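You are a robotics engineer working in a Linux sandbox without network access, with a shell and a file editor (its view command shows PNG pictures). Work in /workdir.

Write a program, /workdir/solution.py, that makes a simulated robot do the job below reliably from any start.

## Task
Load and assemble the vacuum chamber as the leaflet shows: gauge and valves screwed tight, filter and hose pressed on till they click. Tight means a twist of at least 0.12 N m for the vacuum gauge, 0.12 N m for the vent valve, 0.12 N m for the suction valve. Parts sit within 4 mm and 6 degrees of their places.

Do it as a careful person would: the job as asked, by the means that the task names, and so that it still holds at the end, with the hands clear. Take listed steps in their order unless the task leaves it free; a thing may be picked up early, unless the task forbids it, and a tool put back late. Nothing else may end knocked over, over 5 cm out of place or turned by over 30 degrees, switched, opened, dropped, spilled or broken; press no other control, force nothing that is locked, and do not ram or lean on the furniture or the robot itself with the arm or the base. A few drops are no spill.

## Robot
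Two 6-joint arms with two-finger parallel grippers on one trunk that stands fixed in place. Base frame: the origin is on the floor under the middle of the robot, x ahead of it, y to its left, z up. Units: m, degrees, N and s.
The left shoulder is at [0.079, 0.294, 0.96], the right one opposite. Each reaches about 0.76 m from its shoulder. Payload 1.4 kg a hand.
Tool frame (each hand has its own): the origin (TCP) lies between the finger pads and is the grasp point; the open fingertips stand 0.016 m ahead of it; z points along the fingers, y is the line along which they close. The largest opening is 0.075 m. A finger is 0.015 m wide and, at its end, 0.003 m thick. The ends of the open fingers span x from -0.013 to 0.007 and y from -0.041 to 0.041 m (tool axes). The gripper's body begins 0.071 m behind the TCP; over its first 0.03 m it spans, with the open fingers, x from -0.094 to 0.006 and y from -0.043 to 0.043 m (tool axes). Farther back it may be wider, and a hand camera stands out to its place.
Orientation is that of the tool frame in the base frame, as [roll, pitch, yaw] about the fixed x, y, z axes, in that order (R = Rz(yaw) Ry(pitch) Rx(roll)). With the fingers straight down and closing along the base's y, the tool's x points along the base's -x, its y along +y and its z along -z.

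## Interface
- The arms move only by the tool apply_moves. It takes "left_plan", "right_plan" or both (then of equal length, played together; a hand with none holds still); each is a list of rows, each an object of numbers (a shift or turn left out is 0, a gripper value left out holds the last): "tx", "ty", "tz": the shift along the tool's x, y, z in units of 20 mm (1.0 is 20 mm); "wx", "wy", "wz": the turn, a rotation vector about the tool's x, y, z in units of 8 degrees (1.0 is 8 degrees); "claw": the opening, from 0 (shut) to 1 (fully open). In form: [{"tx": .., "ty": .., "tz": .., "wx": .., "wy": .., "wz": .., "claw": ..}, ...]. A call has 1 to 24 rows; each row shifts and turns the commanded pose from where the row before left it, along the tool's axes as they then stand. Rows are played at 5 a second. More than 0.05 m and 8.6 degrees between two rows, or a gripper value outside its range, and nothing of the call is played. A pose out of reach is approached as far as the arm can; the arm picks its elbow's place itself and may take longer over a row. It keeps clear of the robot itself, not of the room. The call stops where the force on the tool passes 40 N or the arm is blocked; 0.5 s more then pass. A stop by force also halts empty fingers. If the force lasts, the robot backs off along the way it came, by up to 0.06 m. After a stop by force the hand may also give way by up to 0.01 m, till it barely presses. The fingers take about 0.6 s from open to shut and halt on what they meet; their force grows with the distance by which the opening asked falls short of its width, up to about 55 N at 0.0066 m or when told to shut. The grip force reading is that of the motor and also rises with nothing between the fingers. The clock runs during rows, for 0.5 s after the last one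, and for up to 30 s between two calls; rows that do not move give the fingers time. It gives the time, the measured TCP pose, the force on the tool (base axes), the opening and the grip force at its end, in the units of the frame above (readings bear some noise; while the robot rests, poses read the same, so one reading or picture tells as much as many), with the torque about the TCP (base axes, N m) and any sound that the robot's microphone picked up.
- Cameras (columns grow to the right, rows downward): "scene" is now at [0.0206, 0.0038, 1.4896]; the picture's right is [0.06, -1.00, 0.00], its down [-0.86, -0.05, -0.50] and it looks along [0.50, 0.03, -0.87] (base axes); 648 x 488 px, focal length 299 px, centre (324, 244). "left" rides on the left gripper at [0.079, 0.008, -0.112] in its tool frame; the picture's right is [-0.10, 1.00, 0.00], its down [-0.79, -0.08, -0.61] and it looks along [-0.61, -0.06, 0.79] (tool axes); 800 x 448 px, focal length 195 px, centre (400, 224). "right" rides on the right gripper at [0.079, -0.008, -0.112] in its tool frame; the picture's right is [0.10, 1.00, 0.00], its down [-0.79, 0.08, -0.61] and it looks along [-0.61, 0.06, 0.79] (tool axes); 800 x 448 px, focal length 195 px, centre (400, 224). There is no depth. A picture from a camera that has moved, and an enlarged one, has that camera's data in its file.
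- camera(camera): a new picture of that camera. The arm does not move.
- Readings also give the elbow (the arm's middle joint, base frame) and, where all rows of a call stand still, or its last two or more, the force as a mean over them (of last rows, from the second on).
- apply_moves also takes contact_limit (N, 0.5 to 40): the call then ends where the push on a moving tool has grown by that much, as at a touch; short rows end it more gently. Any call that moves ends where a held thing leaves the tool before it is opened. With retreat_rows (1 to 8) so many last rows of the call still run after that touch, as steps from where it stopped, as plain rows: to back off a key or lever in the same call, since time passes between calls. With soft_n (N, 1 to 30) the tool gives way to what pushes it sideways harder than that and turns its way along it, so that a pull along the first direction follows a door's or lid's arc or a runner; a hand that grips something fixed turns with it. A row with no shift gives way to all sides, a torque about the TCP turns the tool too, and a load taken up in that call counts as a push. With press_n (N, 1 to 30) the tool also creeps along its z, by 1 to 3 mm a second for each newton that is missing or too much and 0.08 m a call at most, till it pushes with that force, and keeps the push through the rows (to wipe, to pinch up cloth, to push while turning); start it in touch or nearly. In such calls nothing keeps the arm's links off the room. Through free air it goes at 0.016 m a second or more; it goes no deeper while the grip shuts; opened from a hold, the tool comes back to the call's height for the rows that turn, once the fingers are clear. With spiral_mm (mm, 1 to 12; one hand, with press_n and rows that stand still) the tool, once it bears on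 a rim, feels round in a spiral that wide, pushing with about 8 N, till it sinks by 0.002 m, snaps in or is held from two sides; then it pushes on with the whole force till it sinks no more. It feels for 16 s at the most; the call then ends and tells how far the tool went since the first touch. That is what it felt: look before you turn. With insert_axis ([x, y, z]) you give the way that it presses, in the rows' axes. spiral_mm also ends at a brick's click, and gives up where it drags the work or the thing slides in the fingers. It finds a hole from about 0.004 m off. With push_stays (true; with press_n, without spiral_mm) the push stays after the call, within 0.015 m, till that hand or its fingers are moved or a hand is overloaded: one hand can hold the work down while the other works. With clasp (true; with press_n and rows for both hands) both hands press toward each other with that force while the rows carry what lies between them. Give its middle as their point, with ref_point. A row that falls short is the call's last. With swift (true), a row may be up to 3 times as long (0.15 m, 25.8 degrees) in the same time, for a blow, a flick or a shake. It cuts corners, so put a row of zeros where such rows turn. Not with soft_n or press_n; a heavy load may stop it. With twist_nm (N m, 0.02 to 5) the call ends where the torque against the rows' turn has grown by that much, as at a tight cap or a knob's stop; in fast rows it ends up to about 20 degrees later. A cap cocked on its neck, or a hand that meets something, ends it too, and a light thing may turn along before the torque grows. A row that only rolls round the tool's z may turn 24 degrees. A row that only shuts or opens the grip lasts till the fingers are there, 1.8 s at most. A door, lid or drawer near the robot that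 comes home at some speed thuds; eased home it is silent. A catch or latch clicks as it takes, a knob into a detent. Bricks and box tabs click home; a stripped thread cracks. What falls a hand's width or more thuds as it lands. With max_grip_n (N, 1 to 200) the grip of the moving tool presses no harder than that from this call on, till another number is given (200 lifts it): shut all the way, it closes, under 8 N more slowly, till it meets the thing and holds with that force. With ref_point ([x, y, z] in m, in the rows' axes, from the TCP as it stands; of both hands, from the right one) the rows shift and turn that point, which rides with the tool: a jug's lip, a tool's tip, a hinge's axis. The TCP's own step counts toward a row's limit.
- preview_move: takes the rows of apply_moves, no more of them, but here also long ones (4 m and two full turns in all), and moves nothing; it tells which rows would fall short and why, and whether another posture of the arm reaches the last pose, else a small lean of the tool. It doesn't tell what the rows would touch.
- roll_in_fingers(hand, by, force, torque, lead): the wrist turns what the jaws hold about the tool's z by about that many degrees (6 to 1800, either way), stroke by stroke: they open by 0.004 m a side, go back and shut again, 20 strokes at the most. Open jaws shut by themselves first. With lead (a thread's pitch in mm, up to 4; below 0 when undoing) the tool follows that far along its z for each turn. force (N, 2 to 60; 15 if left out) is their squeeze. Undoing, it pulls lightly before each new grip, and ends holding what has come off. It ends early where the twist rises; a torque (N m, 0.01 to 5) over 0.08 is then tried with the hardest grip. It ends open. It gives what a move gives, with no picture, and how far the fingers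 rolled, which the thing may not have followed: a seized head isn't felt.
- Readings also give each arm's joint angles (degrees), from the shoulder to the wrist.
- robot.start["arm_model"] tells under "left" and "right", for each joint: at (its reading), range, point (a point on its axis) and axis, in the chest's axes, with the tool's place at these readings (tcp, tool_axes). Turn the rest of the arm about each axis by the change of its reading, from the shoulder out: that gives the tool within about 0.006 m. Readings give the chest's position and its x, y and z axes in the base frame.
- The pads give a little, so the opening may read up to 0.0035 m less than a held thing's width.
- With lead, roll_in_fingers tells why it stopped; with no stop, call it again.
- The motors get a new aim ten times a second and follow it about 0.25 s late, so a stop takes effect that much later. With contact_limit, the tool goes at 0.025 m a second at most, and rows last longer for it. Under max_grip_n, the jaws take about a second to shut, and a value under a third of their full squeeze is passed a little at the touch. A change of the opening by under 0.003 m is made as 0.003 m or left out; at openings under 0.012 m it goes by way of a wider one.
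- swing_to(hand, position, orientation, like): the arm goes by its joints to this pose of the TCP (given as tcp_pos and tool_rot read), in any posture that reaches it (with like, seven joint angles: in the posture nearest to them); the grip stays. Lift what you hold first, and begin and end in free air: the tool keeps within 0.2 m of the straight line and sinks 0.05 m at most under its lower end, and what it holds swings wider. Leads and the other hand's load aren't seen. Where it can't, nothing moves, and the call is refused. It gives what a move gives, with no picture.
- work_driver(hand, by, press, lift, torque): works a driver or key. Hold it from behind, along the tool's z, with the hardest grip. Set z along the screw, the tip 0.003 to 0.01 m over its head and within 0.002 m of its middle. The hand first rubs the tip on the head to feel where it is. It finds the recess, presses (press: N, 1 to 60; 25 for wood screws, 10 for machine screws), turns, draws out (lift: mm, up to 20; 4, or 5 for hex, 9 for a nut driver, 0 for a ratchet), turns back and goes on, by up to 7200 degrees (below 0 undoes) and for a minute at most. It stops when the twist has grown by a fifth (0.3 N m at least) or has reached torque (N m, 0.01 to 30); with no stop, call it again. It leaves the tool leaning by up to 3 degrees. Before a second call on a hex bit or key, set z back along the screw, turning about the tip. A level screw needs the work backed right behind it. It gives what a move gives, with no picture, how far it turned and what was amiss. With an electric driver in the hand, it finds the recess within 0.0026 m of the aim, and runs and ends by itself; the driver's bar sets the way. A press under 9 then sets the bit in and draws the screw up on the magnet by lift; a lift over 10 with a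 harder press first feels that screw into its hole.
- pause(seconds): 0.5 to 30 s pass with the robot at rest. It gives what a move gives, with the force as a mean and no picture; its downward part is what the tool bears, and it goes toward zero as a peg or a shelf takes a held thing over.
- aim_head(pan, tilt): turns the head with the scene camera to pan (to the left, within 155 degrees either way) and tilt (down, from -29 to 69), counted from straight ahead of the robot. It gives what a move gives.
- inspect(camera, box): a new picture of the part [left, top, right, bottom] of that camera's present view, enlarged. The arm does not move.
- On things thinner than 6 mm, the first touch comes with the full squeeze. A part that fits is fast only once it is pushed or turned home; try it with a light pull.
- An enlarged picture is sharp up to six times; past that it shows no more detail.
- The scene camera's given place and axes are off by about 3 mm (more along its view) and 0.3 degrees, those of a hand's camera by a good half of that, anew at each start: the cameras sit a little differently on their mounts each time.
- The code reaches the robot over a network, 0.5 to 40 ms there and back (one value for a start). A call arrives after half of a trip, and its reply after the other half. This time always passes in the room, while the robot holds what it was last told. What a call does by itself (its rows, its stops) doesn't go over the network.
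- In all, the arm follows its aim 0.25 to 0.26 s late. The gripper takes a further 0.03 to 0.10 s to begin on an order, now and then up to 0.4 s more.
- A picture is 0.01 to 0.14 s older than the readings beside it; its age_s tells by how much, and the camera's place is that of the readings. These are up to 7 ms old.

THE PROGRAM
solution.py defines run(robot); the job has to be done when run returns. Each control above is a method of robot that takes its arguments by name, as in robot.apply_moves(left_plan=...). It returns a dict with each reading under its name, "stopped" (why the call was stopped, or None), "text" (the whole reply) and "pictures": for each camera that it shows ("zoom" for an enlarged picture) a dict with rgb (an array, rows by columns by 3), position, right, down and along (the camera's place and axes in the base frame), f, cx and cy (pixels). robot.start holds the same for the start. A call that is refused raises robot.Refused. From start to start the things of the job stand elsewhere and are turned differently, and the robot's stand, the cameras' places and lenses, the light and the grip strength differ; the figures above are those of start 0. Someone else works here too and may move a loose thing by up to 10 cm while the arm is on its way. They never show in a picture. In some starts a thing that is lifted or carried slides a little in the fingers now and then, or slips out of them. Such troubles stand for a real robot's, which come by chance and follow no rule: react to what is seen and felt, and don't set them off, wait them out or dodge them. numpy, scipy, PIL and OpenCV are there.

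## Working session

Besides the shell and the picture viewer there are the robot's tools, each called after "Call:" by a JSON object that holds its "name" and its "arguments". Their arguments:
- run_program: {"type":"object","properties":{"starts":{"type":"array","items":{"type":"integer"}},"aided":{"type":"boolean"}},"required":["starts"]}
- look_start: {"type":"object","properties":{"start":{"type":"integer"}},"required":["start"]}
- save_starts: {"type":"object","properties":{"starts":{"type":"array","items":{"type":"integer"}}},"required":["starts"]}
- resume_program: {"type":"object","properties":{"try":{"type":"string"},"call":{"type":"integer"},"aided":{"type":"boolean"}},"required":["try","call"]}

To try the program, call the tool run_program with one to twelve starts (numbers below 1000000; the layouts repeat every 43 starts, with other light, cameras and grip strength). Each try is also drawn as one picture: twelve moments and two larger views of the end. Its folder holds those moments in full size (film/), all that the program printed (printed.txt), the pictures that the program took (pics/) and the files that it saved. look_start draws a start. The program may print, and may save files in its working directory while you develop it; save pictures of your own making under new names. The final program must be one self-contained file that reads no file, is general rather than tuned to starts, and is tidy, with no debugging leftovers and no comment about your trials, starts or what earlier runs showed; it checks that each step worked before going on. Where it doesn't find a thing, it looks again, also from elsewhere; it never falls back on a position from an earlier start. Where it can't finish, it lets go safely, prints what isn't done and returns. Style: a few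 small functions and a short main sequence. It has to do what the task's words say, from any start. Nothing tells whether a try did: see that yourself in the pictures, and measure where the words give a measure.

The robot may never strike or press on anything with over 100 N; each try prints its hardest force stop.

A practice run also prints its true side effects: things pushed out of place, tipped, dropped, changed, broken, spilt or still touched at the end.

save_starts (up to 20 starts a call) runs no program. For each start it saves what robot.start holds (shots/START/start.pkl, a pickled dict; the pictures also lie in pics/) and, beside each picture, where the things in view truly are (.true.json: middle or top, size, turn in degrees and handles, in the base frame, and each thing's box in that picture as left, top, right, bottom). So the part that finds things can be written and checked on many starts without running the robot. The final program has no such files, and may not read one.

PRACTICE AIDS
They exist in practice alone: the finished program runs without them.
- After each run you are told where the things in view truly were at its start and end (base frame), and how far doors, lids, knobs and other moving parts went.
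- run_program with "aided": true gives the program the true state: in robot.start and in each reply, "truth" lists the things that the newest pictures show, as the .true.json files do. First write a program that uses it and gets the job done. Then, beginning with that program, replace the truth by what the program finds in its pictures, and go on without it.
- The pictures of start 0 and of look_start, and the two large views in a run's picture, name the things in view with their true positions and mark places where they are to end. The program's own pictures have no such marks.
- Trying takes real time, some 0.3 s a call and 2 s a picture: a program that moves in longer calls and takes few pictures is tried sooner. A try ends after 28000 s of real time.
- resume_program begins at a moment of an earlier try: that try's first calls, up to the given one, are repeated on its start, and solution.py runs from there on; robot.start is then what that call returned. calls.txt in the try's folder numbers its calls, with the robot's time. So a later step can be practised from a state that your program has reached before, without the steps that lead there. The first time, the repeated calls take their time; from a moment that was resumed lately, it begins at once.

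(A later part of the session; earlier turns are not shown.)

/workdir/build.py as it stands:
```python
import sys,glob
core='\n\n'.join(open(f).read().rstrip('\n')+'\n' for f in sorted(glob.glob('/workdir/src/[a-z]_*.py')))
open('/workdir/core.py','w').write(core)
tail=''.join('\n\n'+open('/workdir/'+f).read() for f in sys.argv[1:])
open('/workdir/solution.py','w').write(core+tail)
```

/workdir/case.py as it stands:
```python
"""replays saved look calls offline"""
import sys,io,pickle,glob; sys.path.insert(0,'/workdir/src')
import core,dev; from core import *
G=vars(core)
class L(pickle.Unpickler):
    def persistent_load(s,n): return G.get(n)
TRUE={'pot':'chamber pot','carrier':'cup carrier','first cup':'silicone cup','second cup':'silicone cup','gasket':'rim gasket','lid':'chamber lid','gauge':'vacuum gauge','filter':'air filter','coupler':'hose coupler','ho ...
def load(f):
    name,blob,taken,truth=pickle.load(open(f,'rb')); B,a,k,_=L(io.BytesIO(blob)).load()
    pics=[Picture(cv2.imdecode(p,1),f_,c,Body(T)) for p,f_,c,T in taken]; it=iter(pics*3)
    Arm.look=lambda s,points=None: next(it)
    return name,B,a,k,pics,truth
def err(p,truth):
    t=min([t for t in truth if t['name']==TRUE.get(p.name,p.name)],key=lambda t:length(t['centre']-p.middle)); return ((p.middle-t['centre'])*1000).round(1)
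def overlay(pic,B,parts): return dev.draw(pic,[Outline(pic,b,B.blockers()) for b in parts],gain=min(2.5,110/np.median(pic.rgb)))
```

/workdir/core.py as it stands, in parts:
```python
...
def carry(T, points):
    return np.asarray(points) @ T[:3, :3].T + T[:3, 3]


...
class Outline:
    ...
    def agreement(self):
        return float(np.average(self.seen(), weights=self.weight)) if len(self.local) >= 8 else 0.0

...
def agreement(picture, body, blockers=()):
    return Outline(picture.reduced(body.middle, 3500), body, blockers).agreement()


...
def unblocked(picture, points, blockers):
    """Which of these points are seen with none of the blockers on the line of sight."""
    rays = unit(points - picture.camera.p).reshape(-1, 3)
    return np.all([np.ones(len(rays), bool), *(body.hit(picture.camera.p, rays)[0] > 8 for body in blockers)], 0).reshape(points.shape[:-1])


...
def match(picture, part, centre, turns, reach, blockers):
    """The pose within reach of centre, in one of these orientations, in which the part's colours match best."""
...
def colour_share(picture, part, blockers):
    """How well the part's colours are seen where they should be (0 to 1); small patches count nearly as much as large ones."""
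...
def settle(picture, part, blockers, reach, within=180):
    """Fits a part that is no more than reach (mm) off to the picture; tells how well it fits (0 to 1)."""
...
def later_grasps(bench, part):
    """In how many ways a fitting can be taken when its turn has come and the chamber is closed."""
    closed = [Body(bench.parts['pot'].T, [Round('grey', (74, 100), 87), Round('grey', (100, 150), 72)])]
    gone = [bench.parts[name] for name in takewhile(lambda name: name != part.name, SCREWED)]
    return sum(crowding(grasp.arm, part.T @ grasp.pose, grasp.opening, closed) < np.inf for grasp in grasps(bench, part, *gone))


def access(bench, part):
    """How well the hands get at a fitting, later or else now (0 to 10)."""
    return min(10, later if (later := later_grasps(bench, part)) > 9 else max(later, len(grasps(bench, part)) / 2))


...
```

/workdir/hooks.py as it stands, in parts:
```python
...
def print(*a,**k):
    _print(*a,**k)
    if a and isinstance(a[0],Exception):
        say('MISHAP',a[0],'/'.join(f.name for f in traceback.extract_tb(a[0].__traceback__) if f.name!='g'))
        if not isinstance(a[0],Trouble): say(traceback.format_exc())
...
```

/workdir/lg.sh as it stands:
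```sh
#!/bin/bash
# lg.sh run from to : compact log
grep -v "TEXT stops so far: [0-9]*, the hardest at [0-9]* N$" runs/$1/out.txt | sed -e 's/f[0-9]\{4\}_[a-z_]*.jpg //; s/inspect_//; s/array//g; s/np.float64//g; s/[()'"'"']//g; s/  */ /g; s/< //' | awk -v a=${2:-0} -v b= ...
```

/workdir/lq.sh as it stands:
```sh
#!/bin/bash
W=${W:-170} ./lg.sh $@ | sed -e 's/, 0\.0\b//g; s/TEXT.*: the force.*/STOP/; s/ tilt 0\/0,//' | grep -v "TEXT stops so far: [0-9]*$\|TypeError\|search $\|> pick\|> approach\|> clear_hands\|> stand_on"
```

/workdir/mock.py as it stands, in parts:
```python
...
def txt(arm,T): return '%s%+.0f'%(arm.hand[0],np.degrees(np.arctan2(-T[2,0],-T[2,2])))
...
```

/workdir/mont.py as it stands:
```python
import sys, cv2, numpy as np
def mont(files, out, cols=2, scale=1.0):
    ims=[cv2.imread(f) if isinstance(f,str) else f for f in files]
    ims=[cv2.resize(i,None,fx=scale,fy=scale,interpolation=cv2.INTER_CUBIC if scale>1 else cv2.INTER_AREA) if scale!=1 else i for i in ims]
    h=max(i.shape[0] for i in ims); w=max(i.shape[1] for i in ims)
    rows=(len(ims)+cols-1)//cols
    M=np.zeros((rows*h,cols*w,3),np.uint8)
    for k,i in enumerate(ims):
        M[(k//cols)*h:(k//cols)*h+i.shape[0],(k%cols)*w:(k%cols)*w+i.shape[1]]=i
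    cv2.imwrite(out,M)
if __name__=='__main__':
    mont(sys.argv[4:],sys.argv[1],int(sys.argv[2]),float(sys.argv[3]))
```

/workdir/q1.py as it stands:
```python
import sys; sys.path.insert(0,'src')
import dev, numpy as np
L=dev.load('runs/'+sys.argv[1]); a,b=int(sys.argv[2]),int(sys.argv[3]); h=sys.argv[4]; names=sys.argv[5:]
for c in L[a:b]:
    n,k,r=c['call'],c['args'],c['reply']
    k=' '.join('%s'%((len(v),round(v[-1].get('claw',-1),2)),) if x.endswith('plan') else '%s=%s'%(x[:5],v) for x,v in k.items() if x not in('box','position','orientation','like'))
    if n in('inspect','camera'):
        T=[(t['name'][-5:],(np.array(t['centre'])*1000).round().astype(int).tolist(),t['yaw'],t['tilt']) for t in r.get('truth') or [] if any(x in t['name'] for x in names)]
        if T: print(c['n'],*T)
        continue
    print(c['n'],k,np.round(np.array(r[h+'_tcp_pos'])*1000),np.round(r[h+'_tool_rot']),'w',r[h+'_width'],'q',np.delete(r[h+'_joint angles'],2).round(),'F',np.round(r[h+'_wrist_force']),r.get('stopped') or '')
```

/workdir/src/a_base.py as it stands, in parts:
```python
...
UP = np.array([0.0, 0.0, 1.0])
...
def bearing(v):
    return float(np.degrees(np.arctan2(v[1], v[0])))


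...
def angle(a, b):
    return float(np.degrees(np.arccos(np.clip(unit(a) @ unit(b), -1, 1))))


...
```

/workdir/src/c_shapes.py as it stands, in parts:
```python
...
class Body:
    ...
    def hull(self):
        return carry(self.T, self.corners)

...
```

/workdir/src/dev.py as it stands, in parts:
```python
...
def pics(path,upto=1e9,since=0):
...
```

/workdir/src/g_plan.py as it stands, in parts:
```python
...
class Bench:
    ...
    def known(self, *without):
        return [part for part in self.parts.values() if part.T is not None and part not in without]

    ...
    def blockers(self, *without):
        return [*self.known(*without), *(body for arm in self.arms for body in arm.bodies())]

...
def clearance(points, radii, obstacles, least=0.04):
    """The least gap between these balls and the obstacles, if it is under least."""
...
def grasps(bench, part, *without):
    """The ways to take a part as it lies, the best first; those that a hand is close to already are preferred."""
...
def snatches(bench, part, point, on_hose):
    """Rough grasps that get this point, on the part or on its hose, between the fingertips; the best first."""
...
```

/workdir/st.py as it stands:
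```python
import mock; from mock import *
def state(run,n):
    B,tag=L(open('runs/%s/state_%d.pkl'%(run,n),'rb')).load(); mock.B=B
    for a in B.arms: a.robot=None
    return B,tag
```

View /workdir/v/a.png

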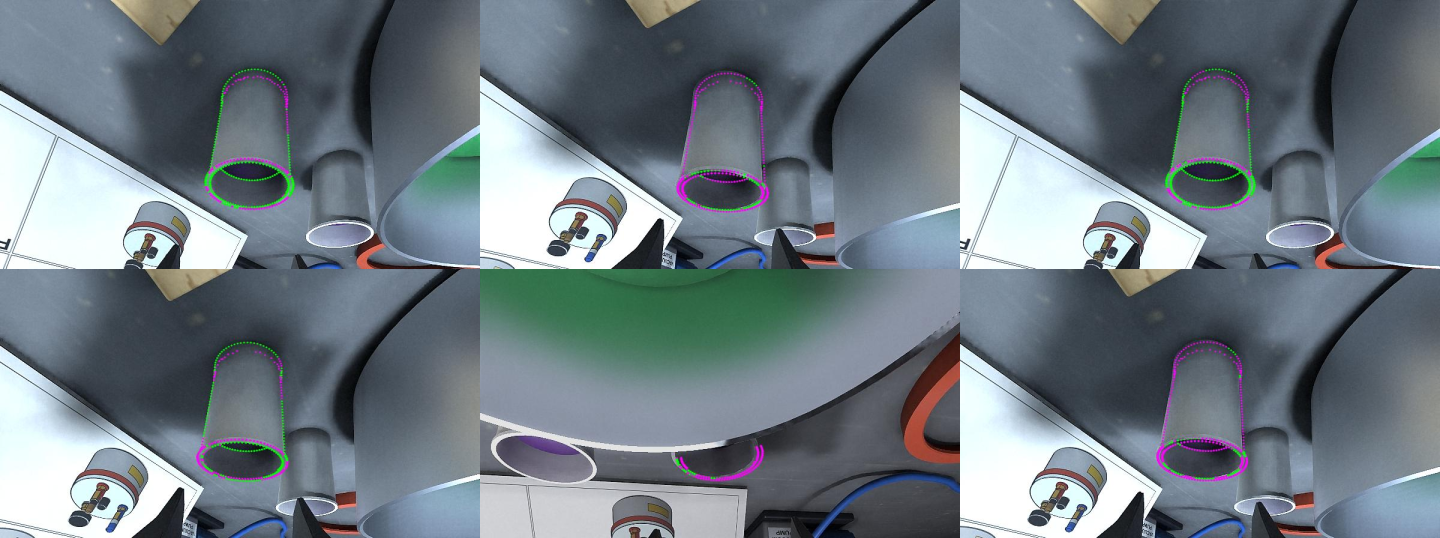

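```bash
cd /workdir && python build.py >/dev/null; cat > q12.py <<'E'
from case import *
import re
cv2.setNumThreads(1)
for o in sorted(glob.glob('runs/03[78]*/out.txt')):
    for l in open(o):
        m=re.match(r'\[(\d+) .*TROUBLE in inspect_part',l)
        if not m: continue
        f=o[:-7]+'case_%04d_inspect_part.pkl'%int(m.group(1))
        try: name,B,a,k,pics,truth=load(f)
        except Exception as e: print(f,repr(e)[:50]); continue
        b,arm,p=a; 
        if not hasattr(p,'refuted'): p.refuted=[]
        try: e0=err(p,truth)
        except ValueError: e0=None
        bl=b.blockers(p); pic=pics[0]; vis=unblocked(pic,carry(p.T,p.skin),bl).mean()
        s=settle(pic,p,bl,8,10 if p.level else 180)
        print(o[5:-8],m.group(1),p.name,'err',e0,'vis %.2f score %.2f agr %.2f col %.2f'%(vis,s,agreement(pic,p,bl),colour_share(pic,p,bl)))
E
python q12.py
```

```text
037_start2 224 gauge err [-12.   11.   11.8] vis 1.00 score 0.11 agr 0.11 col 0.11
037_start2 651 filter err [ 1.5 -7.4  0.4] vis 1.00 score 0.13 agr 0.18 col 0.10
038_start1 106 second cup err [30.9 75.7  0.7] vis 1.00 score 0.06 agr 0.03 col 0.13
038_start1 994 coupler err [ -5.  -23.    0.1] vis 1.00 score 0.11 agr 0.13 col 0.08
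038_start12 126 gauge err [-80.2 -43.9   4.7] vis 1.00 score 0.09 agr 0.07 col 0.12
038_start17 927 coupler err [-43.9 -48.  158.8] vis 0.19 score 0.13 agr 0.11 col 0.15
038_start21 797 coupler err [ 15. -38.   4.] vis 1.00 score 0.09 agr 0.07 col 0.12
038_start21 913 coupler err [-9.7 -6.9  5. ] vis 0.00 score 0.30 agr 0.32 col 0.28
038_start21 925 coupler err [ 91.7  56.8 -46.1] vis 1.00 score 0.11 agr 0.21 col 0.05
038_start25 815 coupler err [ 38.3 -88.8 158.7] vis 0.00 score 0.11 agr 0.17 col 0.07
038_start25 847 coupler err [  9.  -24.    2.1] vis 1.00 score 0.13 agr 0.14 col 0.11
038_start25 879 coupler err [ -6.  -31.    2.1] vis 1.00 score 0.12 agr 0.12 col 0.11
038_start26 724 filter err [ 0.8 -5.  -1.7] vis 0.00 score 0.30 agr 0.62 col 0.15
038_start26 766 filter err [  6.7 171.9 129.8] vis 0.02 score 0.16 agr 0.26 col 0.10
038_start3 394 suction valve err [ -3.   -1.  -15.3] vis 1.00 score 0.28 agr 0.21 col 0.37
038_start30 585 gauge err [  85.1   20.6 -104.8] vis 1.00 score 0.04 agr 0.02 col 0.10
038_start31 885 coupler err [  -7.8 -165.5  155.9] vis 0.48 score 0.13 agr 0.16 col 0.10
038_start6 952 coupler err [ 233.1 -191.9  427.3] vis 0.00 score 0.18 agr 0.21 col 0.16
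038_start8 68 first cup err [-5.4  2.7  0.4] vis 0.88 score 0.29 agr 0.48 col 0.17
038_start8 89 second cup err [-5.2  2.8  0.3] vis 0.88 score 0.27 agr 0.49 col 0.15
038_start8 106 first cup err [-0.7  1.8  0.7] vis 0.33 score 0.17 agr 0.56 col 0.05
038_start8 126 second cup err [-5.3  2.6  0.6] vis 0.89 score 0.29 agr 0.49 col 0.17
038_start8 143 first cup err [-0.7  1.8  0.7] vis 0.27 score 0.18 agr 0.60 col 0.05
038_start8 162 second cup err [-5.5  2.8  0.2] vis 0.90 score 0.29 agr 0.49 col 0.17
038_start8 179 first cup err [-0.6  1.8  0.7] vis 0.30 score 0.17 agr 0.59 col 0.05
038_start8 199 second cup err [-5.3  2.7  0.5] vis 0.88 score 0.28 agr 0.47 col 0.17
```

```bash
cd /workdir && W=190 ./lq.sh 038_start12 95 260 | grep -v "load \|place \|chamber left\|chamber right\|line_up\|home_in" | head -60; echo; W=190 ./lq.sh 038_start27 100 175 | grep -v "load \|place \|line_up\|home_in"
```

```text
[113 242s] sits left second cup carrier True, [0.77], [-0.3 -2.9 0.7] [ 0.7, -0.7, 0. ]
[113 242s] DONE second cup cpu 63
[123 247s] survey gask 1 pump ? leaf 13 lid 0 pot 3 hold 0 gaug 1 suct 1 vent 2 filt 9 coup 8
[123 247s] STATE 123 gauge
[123 247s] FWD gauge cpu 89
[123 247s] STATE 123 suction valve
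[123 247s] FWD suction valve cpu 89
[123 247s] STATE 123 vent valve
[123 247s] FWD vent valve cpu 89
[123 247s] STATE 123 filter
[123 247s] FWD filter cpu 89
[123 247s] STATE 123 coupler
[123 247s] FWD coupler cpu 89
[123 247s] STATE 123 gauge
[126 283s] TROUBLE in part the gauge is not where it was
[126 283s] part left gauge [0.04], [-80.2 -43.9 4.7] tilt 3/68
[126 283s] TROUBLE in approach the gauge is not where it was
[126 283s] MISHAP the gauge is not where it was do_stage/attempt/attempt/bring_forward/approach/part
[140 293s] survey gask 1 pump ? leaf 13 lid 0 pot 3 hold 0 gaug 4 suct 1 vent 2 filt 8 coup 8
[140 293s] STATE 140 suction valve
[140 293s] FWD suction valve cpu 116
[140 293s] STATE 140 vent valve
[140 293s] FWD vent valve cpu 116
[140 293s] STATE 140 filter
[140 293s] FWD filter cpu 116
[140 293s] STATE 140 gauge
[140 293s] FWD gauge cpu 116
[140 293s] STATE 140 gasket
[140 293s] > draw_out gasket
[142 320s] part left gasket [0.77], [-1.5 -0. 0.4] tilt 1/0
[146 331s] part left gasket [0.77], [-2. -0.3 0. ] tilt 1/0
[146 331s] approach gasket left [511. 396. 760.] pitch 1 yaw 75 cost 0.5 open 37 hold [-77.3 20.7 19.5] -> left [409. 335. 760.] pitch 0 yaw 75
[165 349s] survey gask 1 pump ? leaf 13 lid 0 pot 3 hold 0 gaug 4 suct 1 vent 2 filt 9 coup 8
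[167 376s] part left gasket [0.79], [-2.5 -1.1 0.4] tilt 0/0
[170 384s] part left gasket [0.79], [-2.9 -0.9 0.1] tilt 1/0
[170 384s] approach gasket left [417. 357. 760.] pitch 0 yaw 60 cost 0.5 open 37 hold [-69.3 40. 19.5] -> left [431. 193. 834.] pitch 0 yaw 15
[192 418s] sits left gasket pot True, [0.66], [-1.8 -1.9 0.3] [-0.5, 0.1, 0. ]
[192 418s] DONE gasket cpu 146
[192 418s] STATE 192 coupler
[192 418s] FWD coupler cpu 146
[192 418s] STATE 192 lid
[194 425s] part left lid [0.64], [-0.7 -5.4 5.3] tilt 0/0
[197 434s] part left lid [0.63], [-1. -5.8 5.3] tilt 0/0
[197 434s] approach lid left [ 387. -130. 777.] pitch 20 yaw -45 cost 1.1 open 49 hold [-1.7 -1.7 35.6] -> left [450. 120. 858.] pitch 20 yaw -50
[217 466s] sits left lid gasket True, [0.21], [-0. -1.8 6.7] [-0.1, 0.5, 0. ]
[217 466s] DONE lid cpu 151
[227 470s] survey pump ? leaf 13 pot 1 hold 0 gaug 4 suct 1 vent 2 filt 9 coup 8
[227 470s] STATE 227 gauge
[227 470s] > start_thread gauge lid
[227 470s] TROUBLE in approach no hand can take the gauge toward its place
[227 470s] TROUBLE in start_thread no hand can take the gauge toward its place
[227 470s] > shift_aside gauge
[227 470s] TROUBLE in shift_aside no hand can get at the gauge
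[227 470s] MISHAP no hand can get at the gauge do_stage/attempt/attempt/shift_aside
[236 470s] survey pump ? leaf 13 pot 1 hold 0 gaug 4 suct 1 vent 2 filt 8 coup 8
[236 470s] STATE 236 suction valve
[236 470s] > start_thread suction valve lid
[238 524s] part right suction valve [0.71], [ 3.3 -4.1 -4.2] tilt 92/91
[240 536s] part right suction valve [0.72], [ 3.2 -4.9 -4.3] tilt 92/91
[240 536s] approach suction valve right [ 539. -316. 755.] pitch -15 yaw -102 cost 2.5 open 75 hold [ 8.7 2.5 27. ] -> right [371. -65. 763.] pitch 14 yaw 50

[103 232s] chamber left carrier [0.7, 0.86, 0.45], [ 4. -2.2 1.1] yaw 84.1/-96.0, rel [-34.9 4.3 91.4]
[107 240s] chamber left carrier [0.59, 0.67, 0.36], [ 0.5 -2.9 0.3] yaw 84.1/-96.0, rel [-41.7 -3.8 22.6]
[112 251s] chamber left carrier [0.63, 0.53, 0.4], [ 0.8 -1.5 0.8] yaw 84.2/-96.0, rel [-43.1 -0.1 22.1]
[117 257s] chamber left carrier [0.59, 0.79, 0.41], [ 2.8 -1.7 1.1] yaw 83.3/-96.0, None
[118 257s] sits left second cup carrier True, [0.69], [ 2.8 -1.2 0.8] [-0.2, 1.1, 0. ]
[118 257s] DONE second cup cpu 70
[127 263s] search suction valve 0.30 [282.8 627.2 6.6] tilt 122/91
[127 263s] survey gask 2 pump ? leaf 7 lid 4 pot 2 hold 3 gaug 3 suct 688 vent 3 filt 4 coup 7
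[127 263s] STATE 127 gauge
[127 263s] FWD gauge cpu 104
[127 263s] STATE 127 suction valve
[127 263s] > look_from left
[135 298s] search suction valve 0.40 [16.9 16.5 5.2] tilt 106/91
[135 298s] > look_from right
[145 313s] search suction valve 0.70 [-3.4 -2. 1.4] tilt 89/91
[145 313s] > best_draw
[145 313s] best_draw left [434. 118. 825.] pitch 0 yaw 25, [-35. , 60.6, 0. ]
[148 352s] chamber left carrier [0.58, 0.85, 0.68, 0.5], [-0.4 -0.7 0.4] yaw 84.1/-96.0, None
[157 372s] chamber left carrier [0.62, 0.4, 0.36, 0.32], [-0.2 0.6 2.2] yaw 86.9/-93.0, None
[166 376s] survey gask 2 pump ? leaf 7 lid 4 pot 2 hold 3 gaug 3 suct 4 vent 3 filt 4 coup 7
[166 376s] FWD suction valve cpu 236
[166 376s] STATE 166 vent valve
[166 376s] FWD vent valve cpu 238
[166 376s] STATE 166 filter
[166 376s] FWD filter cpu 238
[166 376s] STATE 166 coupler
[166 376s] FWD coupler cpu 238
[166 376s] STATE 166 gauge
[166 376s] FWD gauge cpu 239
[166 376s] STATE 166 suction valve
[166 376s] TROUBLE in approach no hand can take the suction valve toward its place
[166 376s] > shift_aside suction valve
[166 376s] TROUBLE in shift_aside no hand can get at the suction valve
[166 376s] MISHAP no hand can get at the suction valve do_stage/attempt/attempt/shift_aside
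[174 376s] survey gask 2 pump ? leaf 7 lid 4 pot 2 hold 3 gaug 3 suct 4 vent 3 filt 4 coup 7
[174 376s] STATE 174 vent valve
[174 376s] FWD vent valve cpu 266
[174 376s] STATE 174 filter
[174 376s] FWD filter cpu 266
[174 376s] STATE 174 suction valve
[174 376s] TROUBLE in approach no hand can take the suction valve toward its place
[174 376s] > shift_aside suction valve
[174 376s] TROUBLE in shift_aside no hand can get at the suction valve
[174 376s] MISHAP no hand can get at the suction valve do_stage/attempt/attempt/shift_aside
```

```bash
cd /workdir && python q1.py 038_start27 146 158 left pot; W=190 ./lq.sh 038_start17 127 170 | grep -v "STATE\|FWD"; python q1.py 038_start17 136 149 left pot;  W=190 ./lq.sh 038_start25 115 140 | grep -v "STATE\|FWD"; W=190 ./lq.sh 038_start31 137 230 | grep -v "STATE\|FWD"
```

```text
146 (20, -1) [185. 568. 993.] [ 180.   15. -115.] w 0.0546 q [-65.   1. 100.  64.  90.   0.] F [1. 0. 1.] 
147 (18, 0.36) [432. 115. 867.] [-178.    1. -156.] w 0.0266 q [22. 40. 76. 62. 89. 46.] F [-3.  1.  0.] 
148 ('r pot', [465, 48, 782], -95.0, 0)
149 (15, -1) [430. 115. 848.] [-178.    1. -156.] w 0.0266 q [22. 41. 79. 58. 89. 46.] F [-0.  0.  1.] 
150 (15, -1) [429. 113. 850.] [-178.    1. -156.] w 0.0266 q [22. 41. 79. 58. 89. 47.] F [ 1. -1.  2.] 
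151 (6, -1) conta=15 [429. 113. 823.] [-178.    1. -156.] w 0.0266 q [22. 43. 82. 54. 89. 47.] F [ 0. -0.  1.] 
152 (2, 0.0) max_g=40 [429. 114. 821.] [-178.    1. -158.] w 0.0038 q [22. 43. 82. 53. 89. 44.] F [ 3. -0.  3.] 
153 (24, -1) [415. 145. 822.] [-172.    3. -158.] w 0.0038 q [18. 33. 99. 40. 86. 40.] F [  5. -10.  -2.] 
154 (1, -1) [417. 141. 821.] [-171.    3. -158.] w 0.0042 q [18. 33. 99. 39. 85. 40.] F [-1. -1.  0.] 
155 (2, 0.22) max_g=200 [417. 141. 821.] [-171.    4. -158.] w 0.0162 q [18. 33. 99. 39. 85. 40.] F [-1. -1. -0.] 
156 (6, -1) [416. 141. 878.] [-171.    4. -158.] w 0.0162 q [18. 28. 93. 50. 85. 40.] F [-0.  0. -1.] 
157 ('r pot', [459, 70, 782], -92.0, 0)
[127 272s] search suction valve 0.31 [264.8 616.6 4.1] tilt 98/91
[127 272s] survey gask 4 pump ? leaf 20 lid 5 pot 3 hold 6 gaug 5 suct 671 vent 7 filt 8 coup 6
[127 272s] > look_from left
[136 305s] search suction valve 0.44 [-4.8 7.8 4. ] tilt 87/91
[136 305s] > best_draw
[136 305s] best_draw left [409. 97. 823.] pitch 0 yaw 48, [-35. , 60.6, 0. ]
[138 338s] chamber left carrier [0.57, 0.9, 0.78, 0.46], [-4. 0.1 -0.6] yaw -86.6/-87.0, None
[147 359s] chamber left carrier [0.54, 0.35, 0.23, 0.49], [-3.4 -0.8 0.4] yaw -84.3/-83.0, None
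[157 363s] survey gask 4 pump ? leaf 20 lid 5 pot 3 hold 6 gaug 5 suct 8 vent 7 filt 8 coup 6
[157 363s] TROUBLE in approach no hand can take the suction valve toward its place
[157 363s] > shift_aside suction valve
[157 363s] TROUBLE in shift_aside no hand can get at the suction valve
[157 363s] MISHAP no hand can get at the suction valve do_stage/attempt/attempt/shift_aside
[166 363s] survey gask 4 pump ? leaf 20 lid 5 pot 3 hold 6 gaug 6 suct 8 vent 7 filt 8 coup 6
[166 363s] TROUBLE in approach no hand can take the suction valve toward its place
[166 363s] > shift_aside suction valve
[166 363s] TROUBLE in shift_aside no hand can get at the suction valve
[166 363s] MISHAP no hand can get at the suction valve do_stage/attempt/attempt/shift_aside
136 ('r pot', [471, 45, 782], -86.0, 0)
137 (11, 0.36) [413.  98. 866.] [ 179.   -2. -131.] w 0.0265 q [23. 37. 82. 62. 88. 72.] F [-1.  0.  0.] 
138 ('r pot', [471, 45, 782], -86.0, 0)
139 (15, -1) [408.  98. 846.] [ 178.   -3. -131.] w 0.0265 q [23. 38. 84. 60. 87. 72.] F [-0.  1.  1.] 
140 (15, -1) [409. 100. 848.] [ 178.   -3. -131.] w 0.0265 q [23. 39. 84. 60. 87. 72.] F [0. 0. 0.] 
141 (6, -1) conta=15 [411. 100. 820.] [ 178.   -3. -131.] w 0.0265 q [23. 42. 86. 56. 87. 72.] F [ 0. -0.  1.] 
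142 (2, 0.0) max_g=40 [409.  99. 818.] [ 178.   -4. -132.] w 0.004 q [23. 42. 85. 56. 87. 71.] F [-2.  0.  0.] 
143 (24, -1) [389. 138. 817.] [-177.   -4. -134.] w 0.005 q [ 18.  33. 102.  45.  85.  64.] F [ 7. -8. -3.] 
144 (1, -1) [390. 134. 817.] [-177.   -4. -134.] w 0.005 q [ 18.  33. 102.  44.  85.  65.] F [0. 0. 2.] 
145 (2, 0.23) max_g=200 [389. 134. 816.] [-177.   -4. -134.] w 0.017 q [ 18.  33. 102.  44.  85.  65.] F [ 1. -0.  0.] 
146 (6, -1) [387. 132. 875.] [-177.   -4. -134.] w 0.017 q [19. 27. 96. 56. 85. 66.] F [-1. -0. -2.] 
147 ('r pot', [454, 84, 782], -83.0, 0)
148 (17, -1) [184. 562. 992.] [-180.   15. -115.] w 0.017 q [-65.  -1. 102.  64.  90.   0.] F [-0. -1.  0.] 
[115 240s] survey gask 2 pump ? leaf 23 lid 2 pot 1 hold 2 gaug 2 suct 5 vent 3 filt 3 coup 9
[115 240s] > best_draw
[115 240s] best_draw left [471. 166. 826.] pitch 0 yaw 16, [ 0., 40., 0.]
[117 274s] chamber left carrier [0.56, 0.73, 0.77, 0.39], [-1.8 0.8 0.1] yaw -88.2/91.0, None
[126 293s] chamber left carrier [0.56, 0.78, 0.67, 0.48], [-2. -0.6 0.5] yaw -88.7/91.0, None
[136 298s] survey gask 2 pump ? leaf 23 lid 2 pot 2 hold 2 gaug 2 suct 5 vent 3 filt 3 coup 9
[136 298s] TROUBLE in approach no hand can take the filter toward its place
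[136 298s] > shift_aside filter
[136 298s] TROUBLE in shift_aside no hand can get at the filter
[136 298s] MISHAP no hand can get at the filter do_stage/attempt/attempt/shift_aside
[137 327s] search filter 0.30 [389.6 822.8 4.8] tilt 120/92
[137 327s] survey gask 4 pump ? leaf 13 lid 2 pot 2 hold 2 gaug 13 suct 6 vent 3 filt 910 coup 12
[137 327s] > look_from left
[145 362s] search filter 0.30 [389.6 822.8 4.8] tilt 120/92
[145 362s] > look_from right
[155 375s] search filter 0.30 [389.6 822.8 4.8] tilt 120/92
[155 375s] > look_from left
[166 386s] search filter 0.33 [-16.9 35.6 6.9] tilt 62/92
[166 386s] > look_from right
[177 397s] search filter 0.39 [ -6.5 -24.6 5.3] tilt 123/92
[177 397s] > look_from left
[191 409s] search filter 0.39 [ -6.5 -24.6 5.3] tilt 123/92
[191 409s] > look_from right
[205 424s] search filter 0.39 [ -6.5 -24.6 5.3] tilt 123/92
[207 448s] part right filter [0.53], [-0.7 -9.5 4.8] tilt 110/92
[209 458s] part right filter [0.62], [-1.6 -2.1 0.8] tilt 100/92
[213 477s] part right filter [0.76], [-2.9 -0.9 -3.1] tilt 94/92
[215 480s] part right filter [0.75], [-3.1 -1.1 -2.8] tilt 95/92
[215 480s] home_in True
[215 480s] approach filter right [ 484. -117. 754.] pitch -15 yaw -54 cost 2.1 open 42 hold [-6.6 -0.3 4.6] -> right [ 382. -240. 763.] pitch -6 yaw 19
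[219 485s] load right [0.82], [-2.6 -0.2 -2.7] tilt 95/92, w 16.6
[219 485s] > lay_down right
[221 490s] load right [0.82], [-2.3 -3.3 -2.4] tilt 105/102, w 16.6
[229 507s] part left gasket [0.77], [-3.1 -5.7 0.7] tilt 0/0
```

```bash
cd /workdir && W=190 ./lq.sh 038_start26 640 800 | grep -i "filter" | grep -v STATE | head -24; cat mock.py; cat q9.py; grep -n "hold " runs/038_start3/out.txt | grep survey | cut -c1-150
```

```text
[647 1131s] TROUBLE in approach no hand can take the filter toward its place
[647 1131s] > shift_aside filter
[647 1131s] TROUBLE in shift_aside no hand can get at the filter
[647 1131s] MISHAP no hand can get at the filter do_stage/attempt/attempt/shift_aside
[724 1314s] TROUBLE in part the filter is not where it was
[724 1314s] part right filter [0.24], [ 0.8 -5. -1.7] tilt 92/92
[724 1314s] TROUBLE in approach the filter is not where it was
[724 1314s] MISHAP the filter is not where it was do_stage/attempt/attempt/press_on/bring/fetch/approach/part
[737 1322s] search filter 0.70 [-361. 944.3 88.9] tilt 121/92
[737 1322s] TROUBLE in approach no hand can take the filter toward its place
[737 1322s] > shift_aside filter
[737 1322s] TROUBLE in shift_aside no hand can get at the filter
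[737 1322s] MISHAP no hand can get at the filter do_stage/attempt/attempt/shift_aside
[746 1322s] search filter 0.29 [ 0.8 -5. -1.7] tilt 92/92
[754 1382s] search filter 0.29 [ 0.8 -5. -1.7] tilt 92/92
[764 1395s] search filter 0.55 [ 6.7 171.9 129.8] tilt 125/92
[766 1408s] TROUBLE in part the filter is not where it was
[766 1408s] part right filter [0.13], [ 6.7 171.9 129.8] tilt 125/92
[766 1408s] TROUBLE in approach the filter is not where it was
[766 1408s] MISHAP the filter is not where it was do_stage/attempt/attempt/press_on/bring/fetch/approach/part
[776 1414s] search filter 0.63 [-361.9 942.9 89. ] tilt 121/92
[776 1414s] TROUBLE in approach no hand can take the filter toward its place
[776 1414s] > shift_aside filter
[776 1414s] TROUBLE in shift_aside no hand can get at the filter
"""dry run of the whole job with ideal arms, on surveyed layouts"""
from d1 import *; import core, traceback, glob, io, os
G=vars(core); out=[]; clock=[0.0]; VERB=os.environ.get('V')
def say(x):
    out.append(x)
    if VERB: print('%5d'%clock[0],x,flush=True)
def txt(arm,T): return '%s%+.0f'%(arm.hand[0],np.degrees(np.arctan2(-T[2,0],-T[2,2])))
def play(self,aims,opening=None,**o):
    poses=between([self.aim,*aims],0.045,8.3); clock[0]+=0.2*(len(poses)-1)+0.5*(1+(len(poses)-2)//24)
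    q=solve_arm(self.hand,poses[-1])
    if q is None: raise Trouble('MOCK reach')
    self.aim=self.read=poses[-1]; self.q=q; self.reply={'text':'','time_s':0}
    if opening is not None:
        self.width=opening
        if opening==0:
            clock[0]+=1; p=min([p for p in B.known() if p.holds and p.name!='pot' and p.T is not None],key=lambda p:min(abs(length(carry(inv(p.T),self.tool[:3,3])-[0,0,h[1]/1000])-h[0]/1000)+(p.base is not None and p.name=='gasket') for h in p.holds))
            self.width=(p.holds[0][2]/1000 if p.level or abs(self.tool[:3,1]@p.axis)<0.7 else 2*p.pivot[2])-0.001
def aim_for(self,q,drive=0,press=0):
    if press>17 and self.load: self.load.clicked=True
    return chain(self.hand,np.clip(q,*JOINT_RANGE.T))[0]
Arm.play=play; Arm.aim_for=aim_for; Arm.look=lambda *a:None
def load_(b,a): a.load.T=a.tool@a.held
def part_(b,a,p):
    if not p.level and p.hull[:,2].min()<TABLE+0.02 and 100<angle(p.axis,UP)<110:
        T=p.T; p.T=lying_at(p,p.middle,turn(np.cross(UP,p.axis),p.rests[0]-angle(p.axis,UP))@T[:3,:3])
def sits_(b,a,p,base,off,*k): p.T=base.T@off; return True
_wind=wind
def wind_(arm,start,sweep,loose):
    g,s=_wind(arm,start,sweep,loose); return g,0.86*1080-loose+g>1040
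def survey_(b):
    park(b); b.parts['lid'].base and setattr(b,'spots',SP)
def stop(b,p,brim,m):
    if under_hose(b,p.p,p.corners[:,0].max()-brim)>=10:
        say('HOSE')
        try: m(b,p)
        except OutOfReach: say('LEAD'); lead_hose_away(b,p); b.hose=Cloud([])
        if p.name=='carrier': b.hose=Cloud([])
G.update(inspect_load=load_,inspect_part=part_,inspect_chamber=lambda *a:0,inspect_place=lambda b,a,*k:load_(b,a),sits=sits_,wind=wind_,survey=survey_,spin_to_fit=lambda *a:0,uncover=stop)
def wrap_(name,f):
    old=G[name]
    def g(*a,**k):
        f(*a,**k); return old(*a,**k)
    G[name]=g
wrap_('pick',lambda b,g,*a:say(txt(g.arm,g.part.T@g.pose)))
wrap_('lay_down',lambda b,a,goal:say(('^' if goal[2,2]>0.9 else '_')+(str(goal[:3,3].round(2)) if VERB else '')))
wrap_('move_roughly',lambda b,g,goal,*a:say('rough %s %s open %.0f to %s'%(txt(g.arm,g.part.T@g.pose),(g.part.T@g.pose)[:3,3].round(2),1000*g.opening,(goal@g.pose)[:3,3].round(2))))
_bd=best_draw
def bd(b,f):
    r=_bd(b,f); say('POT%s'%(r and (txt(r[0].arm,r[0].part.T@r[0].pose),r[1].round(2)[:2],(b.parts['pot'].p+r[1]).round(2)[:2]),)); return r
G['best_draw']=bd
wrap_('line_up',lambda b,a,base,o:say('>'+txt(a,base.T@o@inv(a.held))[1:]))
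wrap_('true_up',lambda b,lid:setattr(lid,'T',yawed(lid.T,-4)) if len(lid.solids)>24 else 0)
class L(pickle.Unpickler):
    def persistent_load(s,n): return G.get(n)
def layout(n):
    b=setup(0); f=sorted(glob.glob('runs/03[2-5]_start%d/state_*.pkl'%n),key=lambda f:int(f.split('_')[-1][:-4]))
    if os.path.exists('v/survey%d.pkl'%n): Ts,h,b.spots,b.area=pickle.load(open('v/survey%d.pkl'%n,'rb'))
    else: o,_=L(open(f[0],'rb')).load(); Ts,h,b.spots,b.area={k:p.T for k,p in o.parts.items()},o.hose.points,o.spots,o.area
    b.hose=Cloud(h)
    if n==17: Ts['suction valve']=frame(turn(UP,90)@turn([0,1,0],91),(0.595,0.005,0.751)); b.area=Delaunay([carry(T,b.parts[k].pivot)[:2] for k,T in Ts.items()]); b.spots=b.spots[b.area.find_simplex(b.spots[:,:2])>=0]
    for k,T in Ts.items(): b.parts[k].T=T
    return b
if __name__=='__main__':
  for n in map(int,sys.argv[1:]):
    B=b=layout(n); [setattr(p,'score',1) for p in b.known()]; del out[:]; clock[0]=0; t0=time.time()
    g=np.array([(x,y,TABLE) for x in np.arange(0.2,0.7,0.036) for y in np.arange(-0.5,0.6,0.036)]); SP=g[(b.area.find_simplex(g[:,None,:2]+ring_points(0.02,0,4)[:,:2])>=0).all(1)]
    for step,names in STAGES:
        if step is screw_on: survey_(b)
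        for name in names:
            if os.environ.get('UPTO') and name==os.environ['UPTO']: break
            p=b.parts[name]; step is draw_pot_off or say(('|' if step is not bring_forward else '~')+name[:4])
            if p.T is None: say('UNSEEN'); p.T=frame(p=(0.3,-0.3,TABLE))
            try:
                p.score=b.parts['pot'].score=1
                try: attempt(b,step,p)
                except OutOfReach: say('SHIFTED'); b.hose=Cloud([]) if name=='coupler' else b.hose; attempt(b,step,p)
            except Trouble as e:
                say('FAIL(%s: %s)'%('/'.join(f.name for f in traceback.extract_tb(e.__traceback__)[1:] if f.name not in('g','stop')),e))
                for a in b.arms: a.load=None
                try: clear_hands(b)
                except Trouble as e: say('FAIL2(%s)'%e)
                if step in (screw_on,press_on) and p.T is not None: p.T=b.parts['lid'].T@stud_of(p,20.7 if step is screw_on else 61.4); b.parts['lid'].absorb(p)
        if os.environ.get('UPTO') in names: break
    print(n,'%.0fs/%.0fs'%(time.time()-t0,clock[0]),' '.join(out),flush=True)
from st import *
import time
run,n=sys.argv[1],int(sys.argv[2]); b,tag=state(run,n); t0=time.time()
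for p in b.parts.values(): p.refuted=[]; p.swivel=0 if p.level else 10 if p.spare else 35
for a in b.arms: a.lag=np.zeros(6)
g=np.array([(x,y,TABLE) for x in np.arange(0.2,0.7,0.036) for y in np.arange(-0.5,0.6,0.036)]); mock.SP=g[(b.area.find_simplex(g[:,None,:2]+ring_points(0.02,0,4)[:,:2])>=0).all(1)]
import dev
TR={}
for c in dev.load('runs/'+run)[:n+45]:
    for t in c['reply'].get('truth') or []: TR[t['name']]=t
for nm,tn in (('suction valve','suction valve'),('vent valve','vent valve'),('filter','air filter'),('gauge','vacuum gauge')):
    p=b.parts[nm]
    if p.score<CLEAR and tn in TR: t=TR[tn]; p.T=lying_at(p,np.array(t['centre']),turn(UP,t['yaw']-90)@turn([0,1,0],t['tilt'])); p.score=1; print('truth',nm)
print({p.name[:4]:(p.middle[:2].round(2).tolist(),round(p.score,2)) for p in b.known() if not p.level or p.name=='pot'})
for step,names in STAGES[2:int(os.environ.get("TO",9))]:
    if step is screw_on: survey_(b)
    for name in names:
        p=b.parts[name]; step is draw_pot_off or say(('|' if step is not bring_forward else '~')+name[:4])
        try:
            p.score=b.parts['pot'].score=1
            try: attempt(b,step,p)
            except OutOfReach: say('SHIFTED'); attempt(b,step,p)
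        except Trouble as e:
            say('FAIL(%s: %s)'%('/'.join(f.name for f in traceback.extract_tb(e.__traceback__)[1:] if f.name not in('g','stop')),e))
            for a in b.arms: a.load=None
            clear_hands(b)
            if step in (screw_on,press_on) and p.T is not None: p.T=b.parts['lid'].T@stud_of(p,20.7 if step is screw_on else 61.4); b.parts['lid'].absorb(p)
print(run,'%.0fs/%.0fs'%(time.time()-t0,clock[0]),' '.join(out),flush=True)
2:[12 8s] < survey carr 5 gask 6 pump ? leaf 6 firs 5 seco 5 lid 4 pot 3 hold 5 gaug 14 suct 9 vent 5 filt 2 coup 9
66:[119 273s] < survey gask 6 pump ? leaf 6 lid 4 pot 5 hold 5 gaug 14 suct 9 vent 4 filt 2 coup 9
77:[139 326s] < survey gask 6 pump ? leaf 6 lid 4 pot 1 hold 5 gaug 14 suct 9 vent 4 filt 2 coup 9
145:[226 519s] < survey pump ? leaf 6 pot 4 hold 5 gaug 14 suct 9 vent 5 filt 3 coup 9
219:[407 879s] < survey pump ? leaf 6 pot 4 hold 4 suct 5 vent 5 filt 4 coup 9
475:[877 1653s] < survey pump ? leaf 6 pot 5 hold 4 coup 8
```

```bash
cd /workdir && python mont.py v/a.png 2 0.8 runs/038_start26/f0724_part_filter.jpg runs/038_start3/f0394_part_suction_valve.jpg; W=190 ./lq.sh 038_start3 345 400 | head -50
```

```text
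[345 714s] > true_up lid
[345 714s] DONE gauge cpu 252
[345 714s] STATE 345 suction valve
[345 714s] > start_thread suction valve lid
[349 727s] part right suction valve [0.78], [ 2.7 1.4 -1.9] tilt 89/90
[352 743s] part right suction valve [0.77], [ 2.5 1.1 -2. ] tilt 90/90
[352 743s] home_in True
[352 743s] approach suction valve right [ 473. -362. 773.] pitch -10 yaw 45 cost 1.8 open 48 hold [ 4.5 7.6 31.6] -> right [ 334. -203. 762.] pitch -11 yaw 120
[356 748s] load right [0.72], [ 2.5 2.5 -0.8] tilt 90/91, w 25.2
[356 748s] > lay_down right
[358 757s] load right [0.58], [ 2.7 3.8 -1.6] tilt 94/93, w 24.6
[370 793s] part right suction valve [0.47], [ 4.5 6.9 -14.2] tilt 61/91
[373 806s] part right suction valve [0.63], [ 2.8 1.7 -10.2] tilt 91/91
[376 824s] part right suction valve [0.72], [ 2.7 2.7 -2.8] tilt 91/91
[378 828s] part right suction valve [0.71], [ 2.6 3. -2.4] tilt 91/91
[378 828s] home_in True
[378 828s] approach suction valve right [ 333. -188. 768.] pitch -21 yaw -97 cost 1.8 open 48 hold [ 3.8 -0.1 9.4] -> right [ 380. -266. 763.] pitch -33 yaw -120
[382 834s] load right [0.68], [ 2.9 4.1 -0.1] tilt 91/89, w 22.5
[382 834s] > lay_down right
[384 838s] load right [0.7], [ 2.9 2.6 -0.8] tilt 102/101, w 22.5
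[394 869s] TROUBLE in part the suction valve is not where it was
[394 869s] part right suction valve [0.15], [ -3. -1. -15.3] tilt 103/106
[394 869s] TROUBLE in approach the suction valve is not where it was
[394 869s] TROUBLE in start_thread the suction valve is not where it was
[394 869s] MISHAP the suction valve is not where it was do_stage/attempt/attempt/screw_on/start_thread/bring/fetch/approach/part
```

View /workdir/v/a.png

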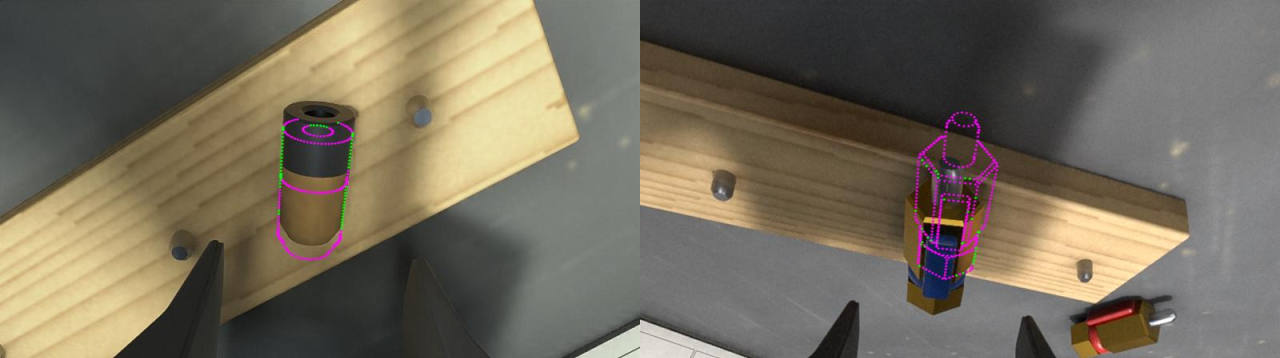

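```bash
cd /workdir && cat > q13.py <<'E'
from st import *
b,tag=state('038_start26',647); p=b.parts['filter']; h=b.parts['holder']
print(tag,p.score,p.middle,angle(p.axis,UP),bearing(p.axis),'holder',h.p,bearing(h.T[:3,0]),'low',p.hull[:,2].min(), clearance(carry(p.T,p.skin),0,[h]))
print(len(grasps(b,p)),len(grasps(b,p,h)))
b,tag=state('038_start12',140); p=b.parts['gauge']; print(tag,p.middle,p.score)
g=grasps(b,p); print(len(g),later_grasps(b,p),[(txt(x.arm,p.T@x.pose),round(x.cost,1)) for x in g[:5]], access(b,p))
print([len(snatches(b,p,p.middle,False))])
for o in b.known():
    print(o.name,o.p.round(3),len(grasps(b,p,o)))
print('hose',len(grasps(b,p,b.hose)), 'all',len(grasps(b,p,b.hose,*b.known())))
E
python q13.py; grep survey runs/038_start26/out.txt | cut -c1-120; grep -n "COLOURS" -A8 src/c_shapes.py src/a_base.py | head -30
```

```text
filter 0.6554272126467748 [0.1165 0.6132 0.9041] 121.79805179284665 115.15774688542663 holder [ 0.4828 -0.3523  0.74  ] 85.72352020366174 low 0.89 0.04
84 84
gasket [0.6777 0.1665 0.7601] 0.6911565937259262
0 0 [] 0
[0]
carrier [0.453 0.115 0.746] 0
gasket [0.59  0.375 0.74 ] 0
pump [0.76  0.348 0.74 ] 0
leaflet [0.72  0.027 0.74 ] 0
first cup [0.457 0.157 0.75 ] 0
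second cup [0.449 0.074 0.75 ] 0
lid [ 0.39  -0.126  0.74 ] 0
pot [0.452 0.116 0.74 ] 3
holder [ 0.534 -0.149  0.74 ] 0
gauge [0.697 0.177 0.75 ] 0
suction valve [ 0.508 -0.304  0.752] 0
vent valve [ 0.469 -0.288  0.751] 0
filter [ 0.581 -0.23   0.749] 0
coupler [0.428 0.626 0.751] 0
hose 0 all 3
[12 8s] < survey carr 3 gask 3 pump ? leaf 10 firs 4 seco 3 lid 4 pot 3 hold 6 gaug 44 suct 5 vent 4 filt 5 coup 10
[115 241s] < survey gask 3 pump ? leaf 10 lid 4 pot 1 hold 6 gaug 5 suct 5 vent 4 filt 5 coup 10
[188 404s] < survey pump ? leaf 10 pot 4 hold 6 gaug 44 suct 5 vent 4 filt 965 coup 10
[660 1169s] < survey pump ? leaf 9 pot 6 hold 6 filt 5 coup 10
[737 1322s] < survey pump ? leaf 10 pot 8 hold 6 filt 1010
[746 1322s] < survey pump ? leaf 10 pot 8 hold 6 filt 5
[776 1414s] < survey pump ? leaf 9 pot 8 hold 6 filt 1009
[785 1414s] < survey pump ? leaf 10 pot 8 hold 6 filt 1009
[794 1414s] < survey pump ? leaf 10 pot 8 hold 6 filt 964
[803 1414s] < survey pump ? leaf 9 pot 8 hold 6 filt 963
src/c_shapes.py:4:COLOURS = {
src/c_shapes.py-5-    'grey': ((0, 0, 0), None),
src/c_shapes.py-6-    'black': ((-0.65, 0, -0.03), (0.3, 0.08, 0.11)),
src/c_shapes.py-7-    'white': ((0.75, 0, 0), (0.27, 0.08, 0.1)),
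src/c_shapes.py-8-    'brass': ((-0.2, 0.3, 0.85), (0.7, 0.14, 0.27)),
src/c_shapes.py-9-    'tan': ((0.14, 0.25, 0.47), (0.35, 0.07, 0.13)),
src/c_shapes.py-10-    'wood': ((0.45, 0.1, 0.27), (0.3, 0.1, 0.12)),
src/c_shapes.py-11-    'red': ((0, 1.0, 0.55), (0.6, 0.33, 0.22)),
src/c_shapes.py-12-    'blue': ((0, -0.37, -0.85), (0.6, 0.2, 0.35)),
--
src/c_shapes.py:167:            depth[first], colour[first], normal[first] = t[first], COLOURS[solid.colour][0], facing[first]
src/c_shapes.py-168-        return depth, colour, normal
src/c_shapes.py-169-
src/c_shapes.py-170-
src/c_shapes.py-171-class Cloud:
src/c_shapes.py-172-    """Points that stand for a thin, bent thing."""
src/c_shapes.py-173-    middle, radius = np.zeros(3), np.inf
src/c_shapes.py-174-
src/c_shapes.py-175-    def __init__(self, points):
```

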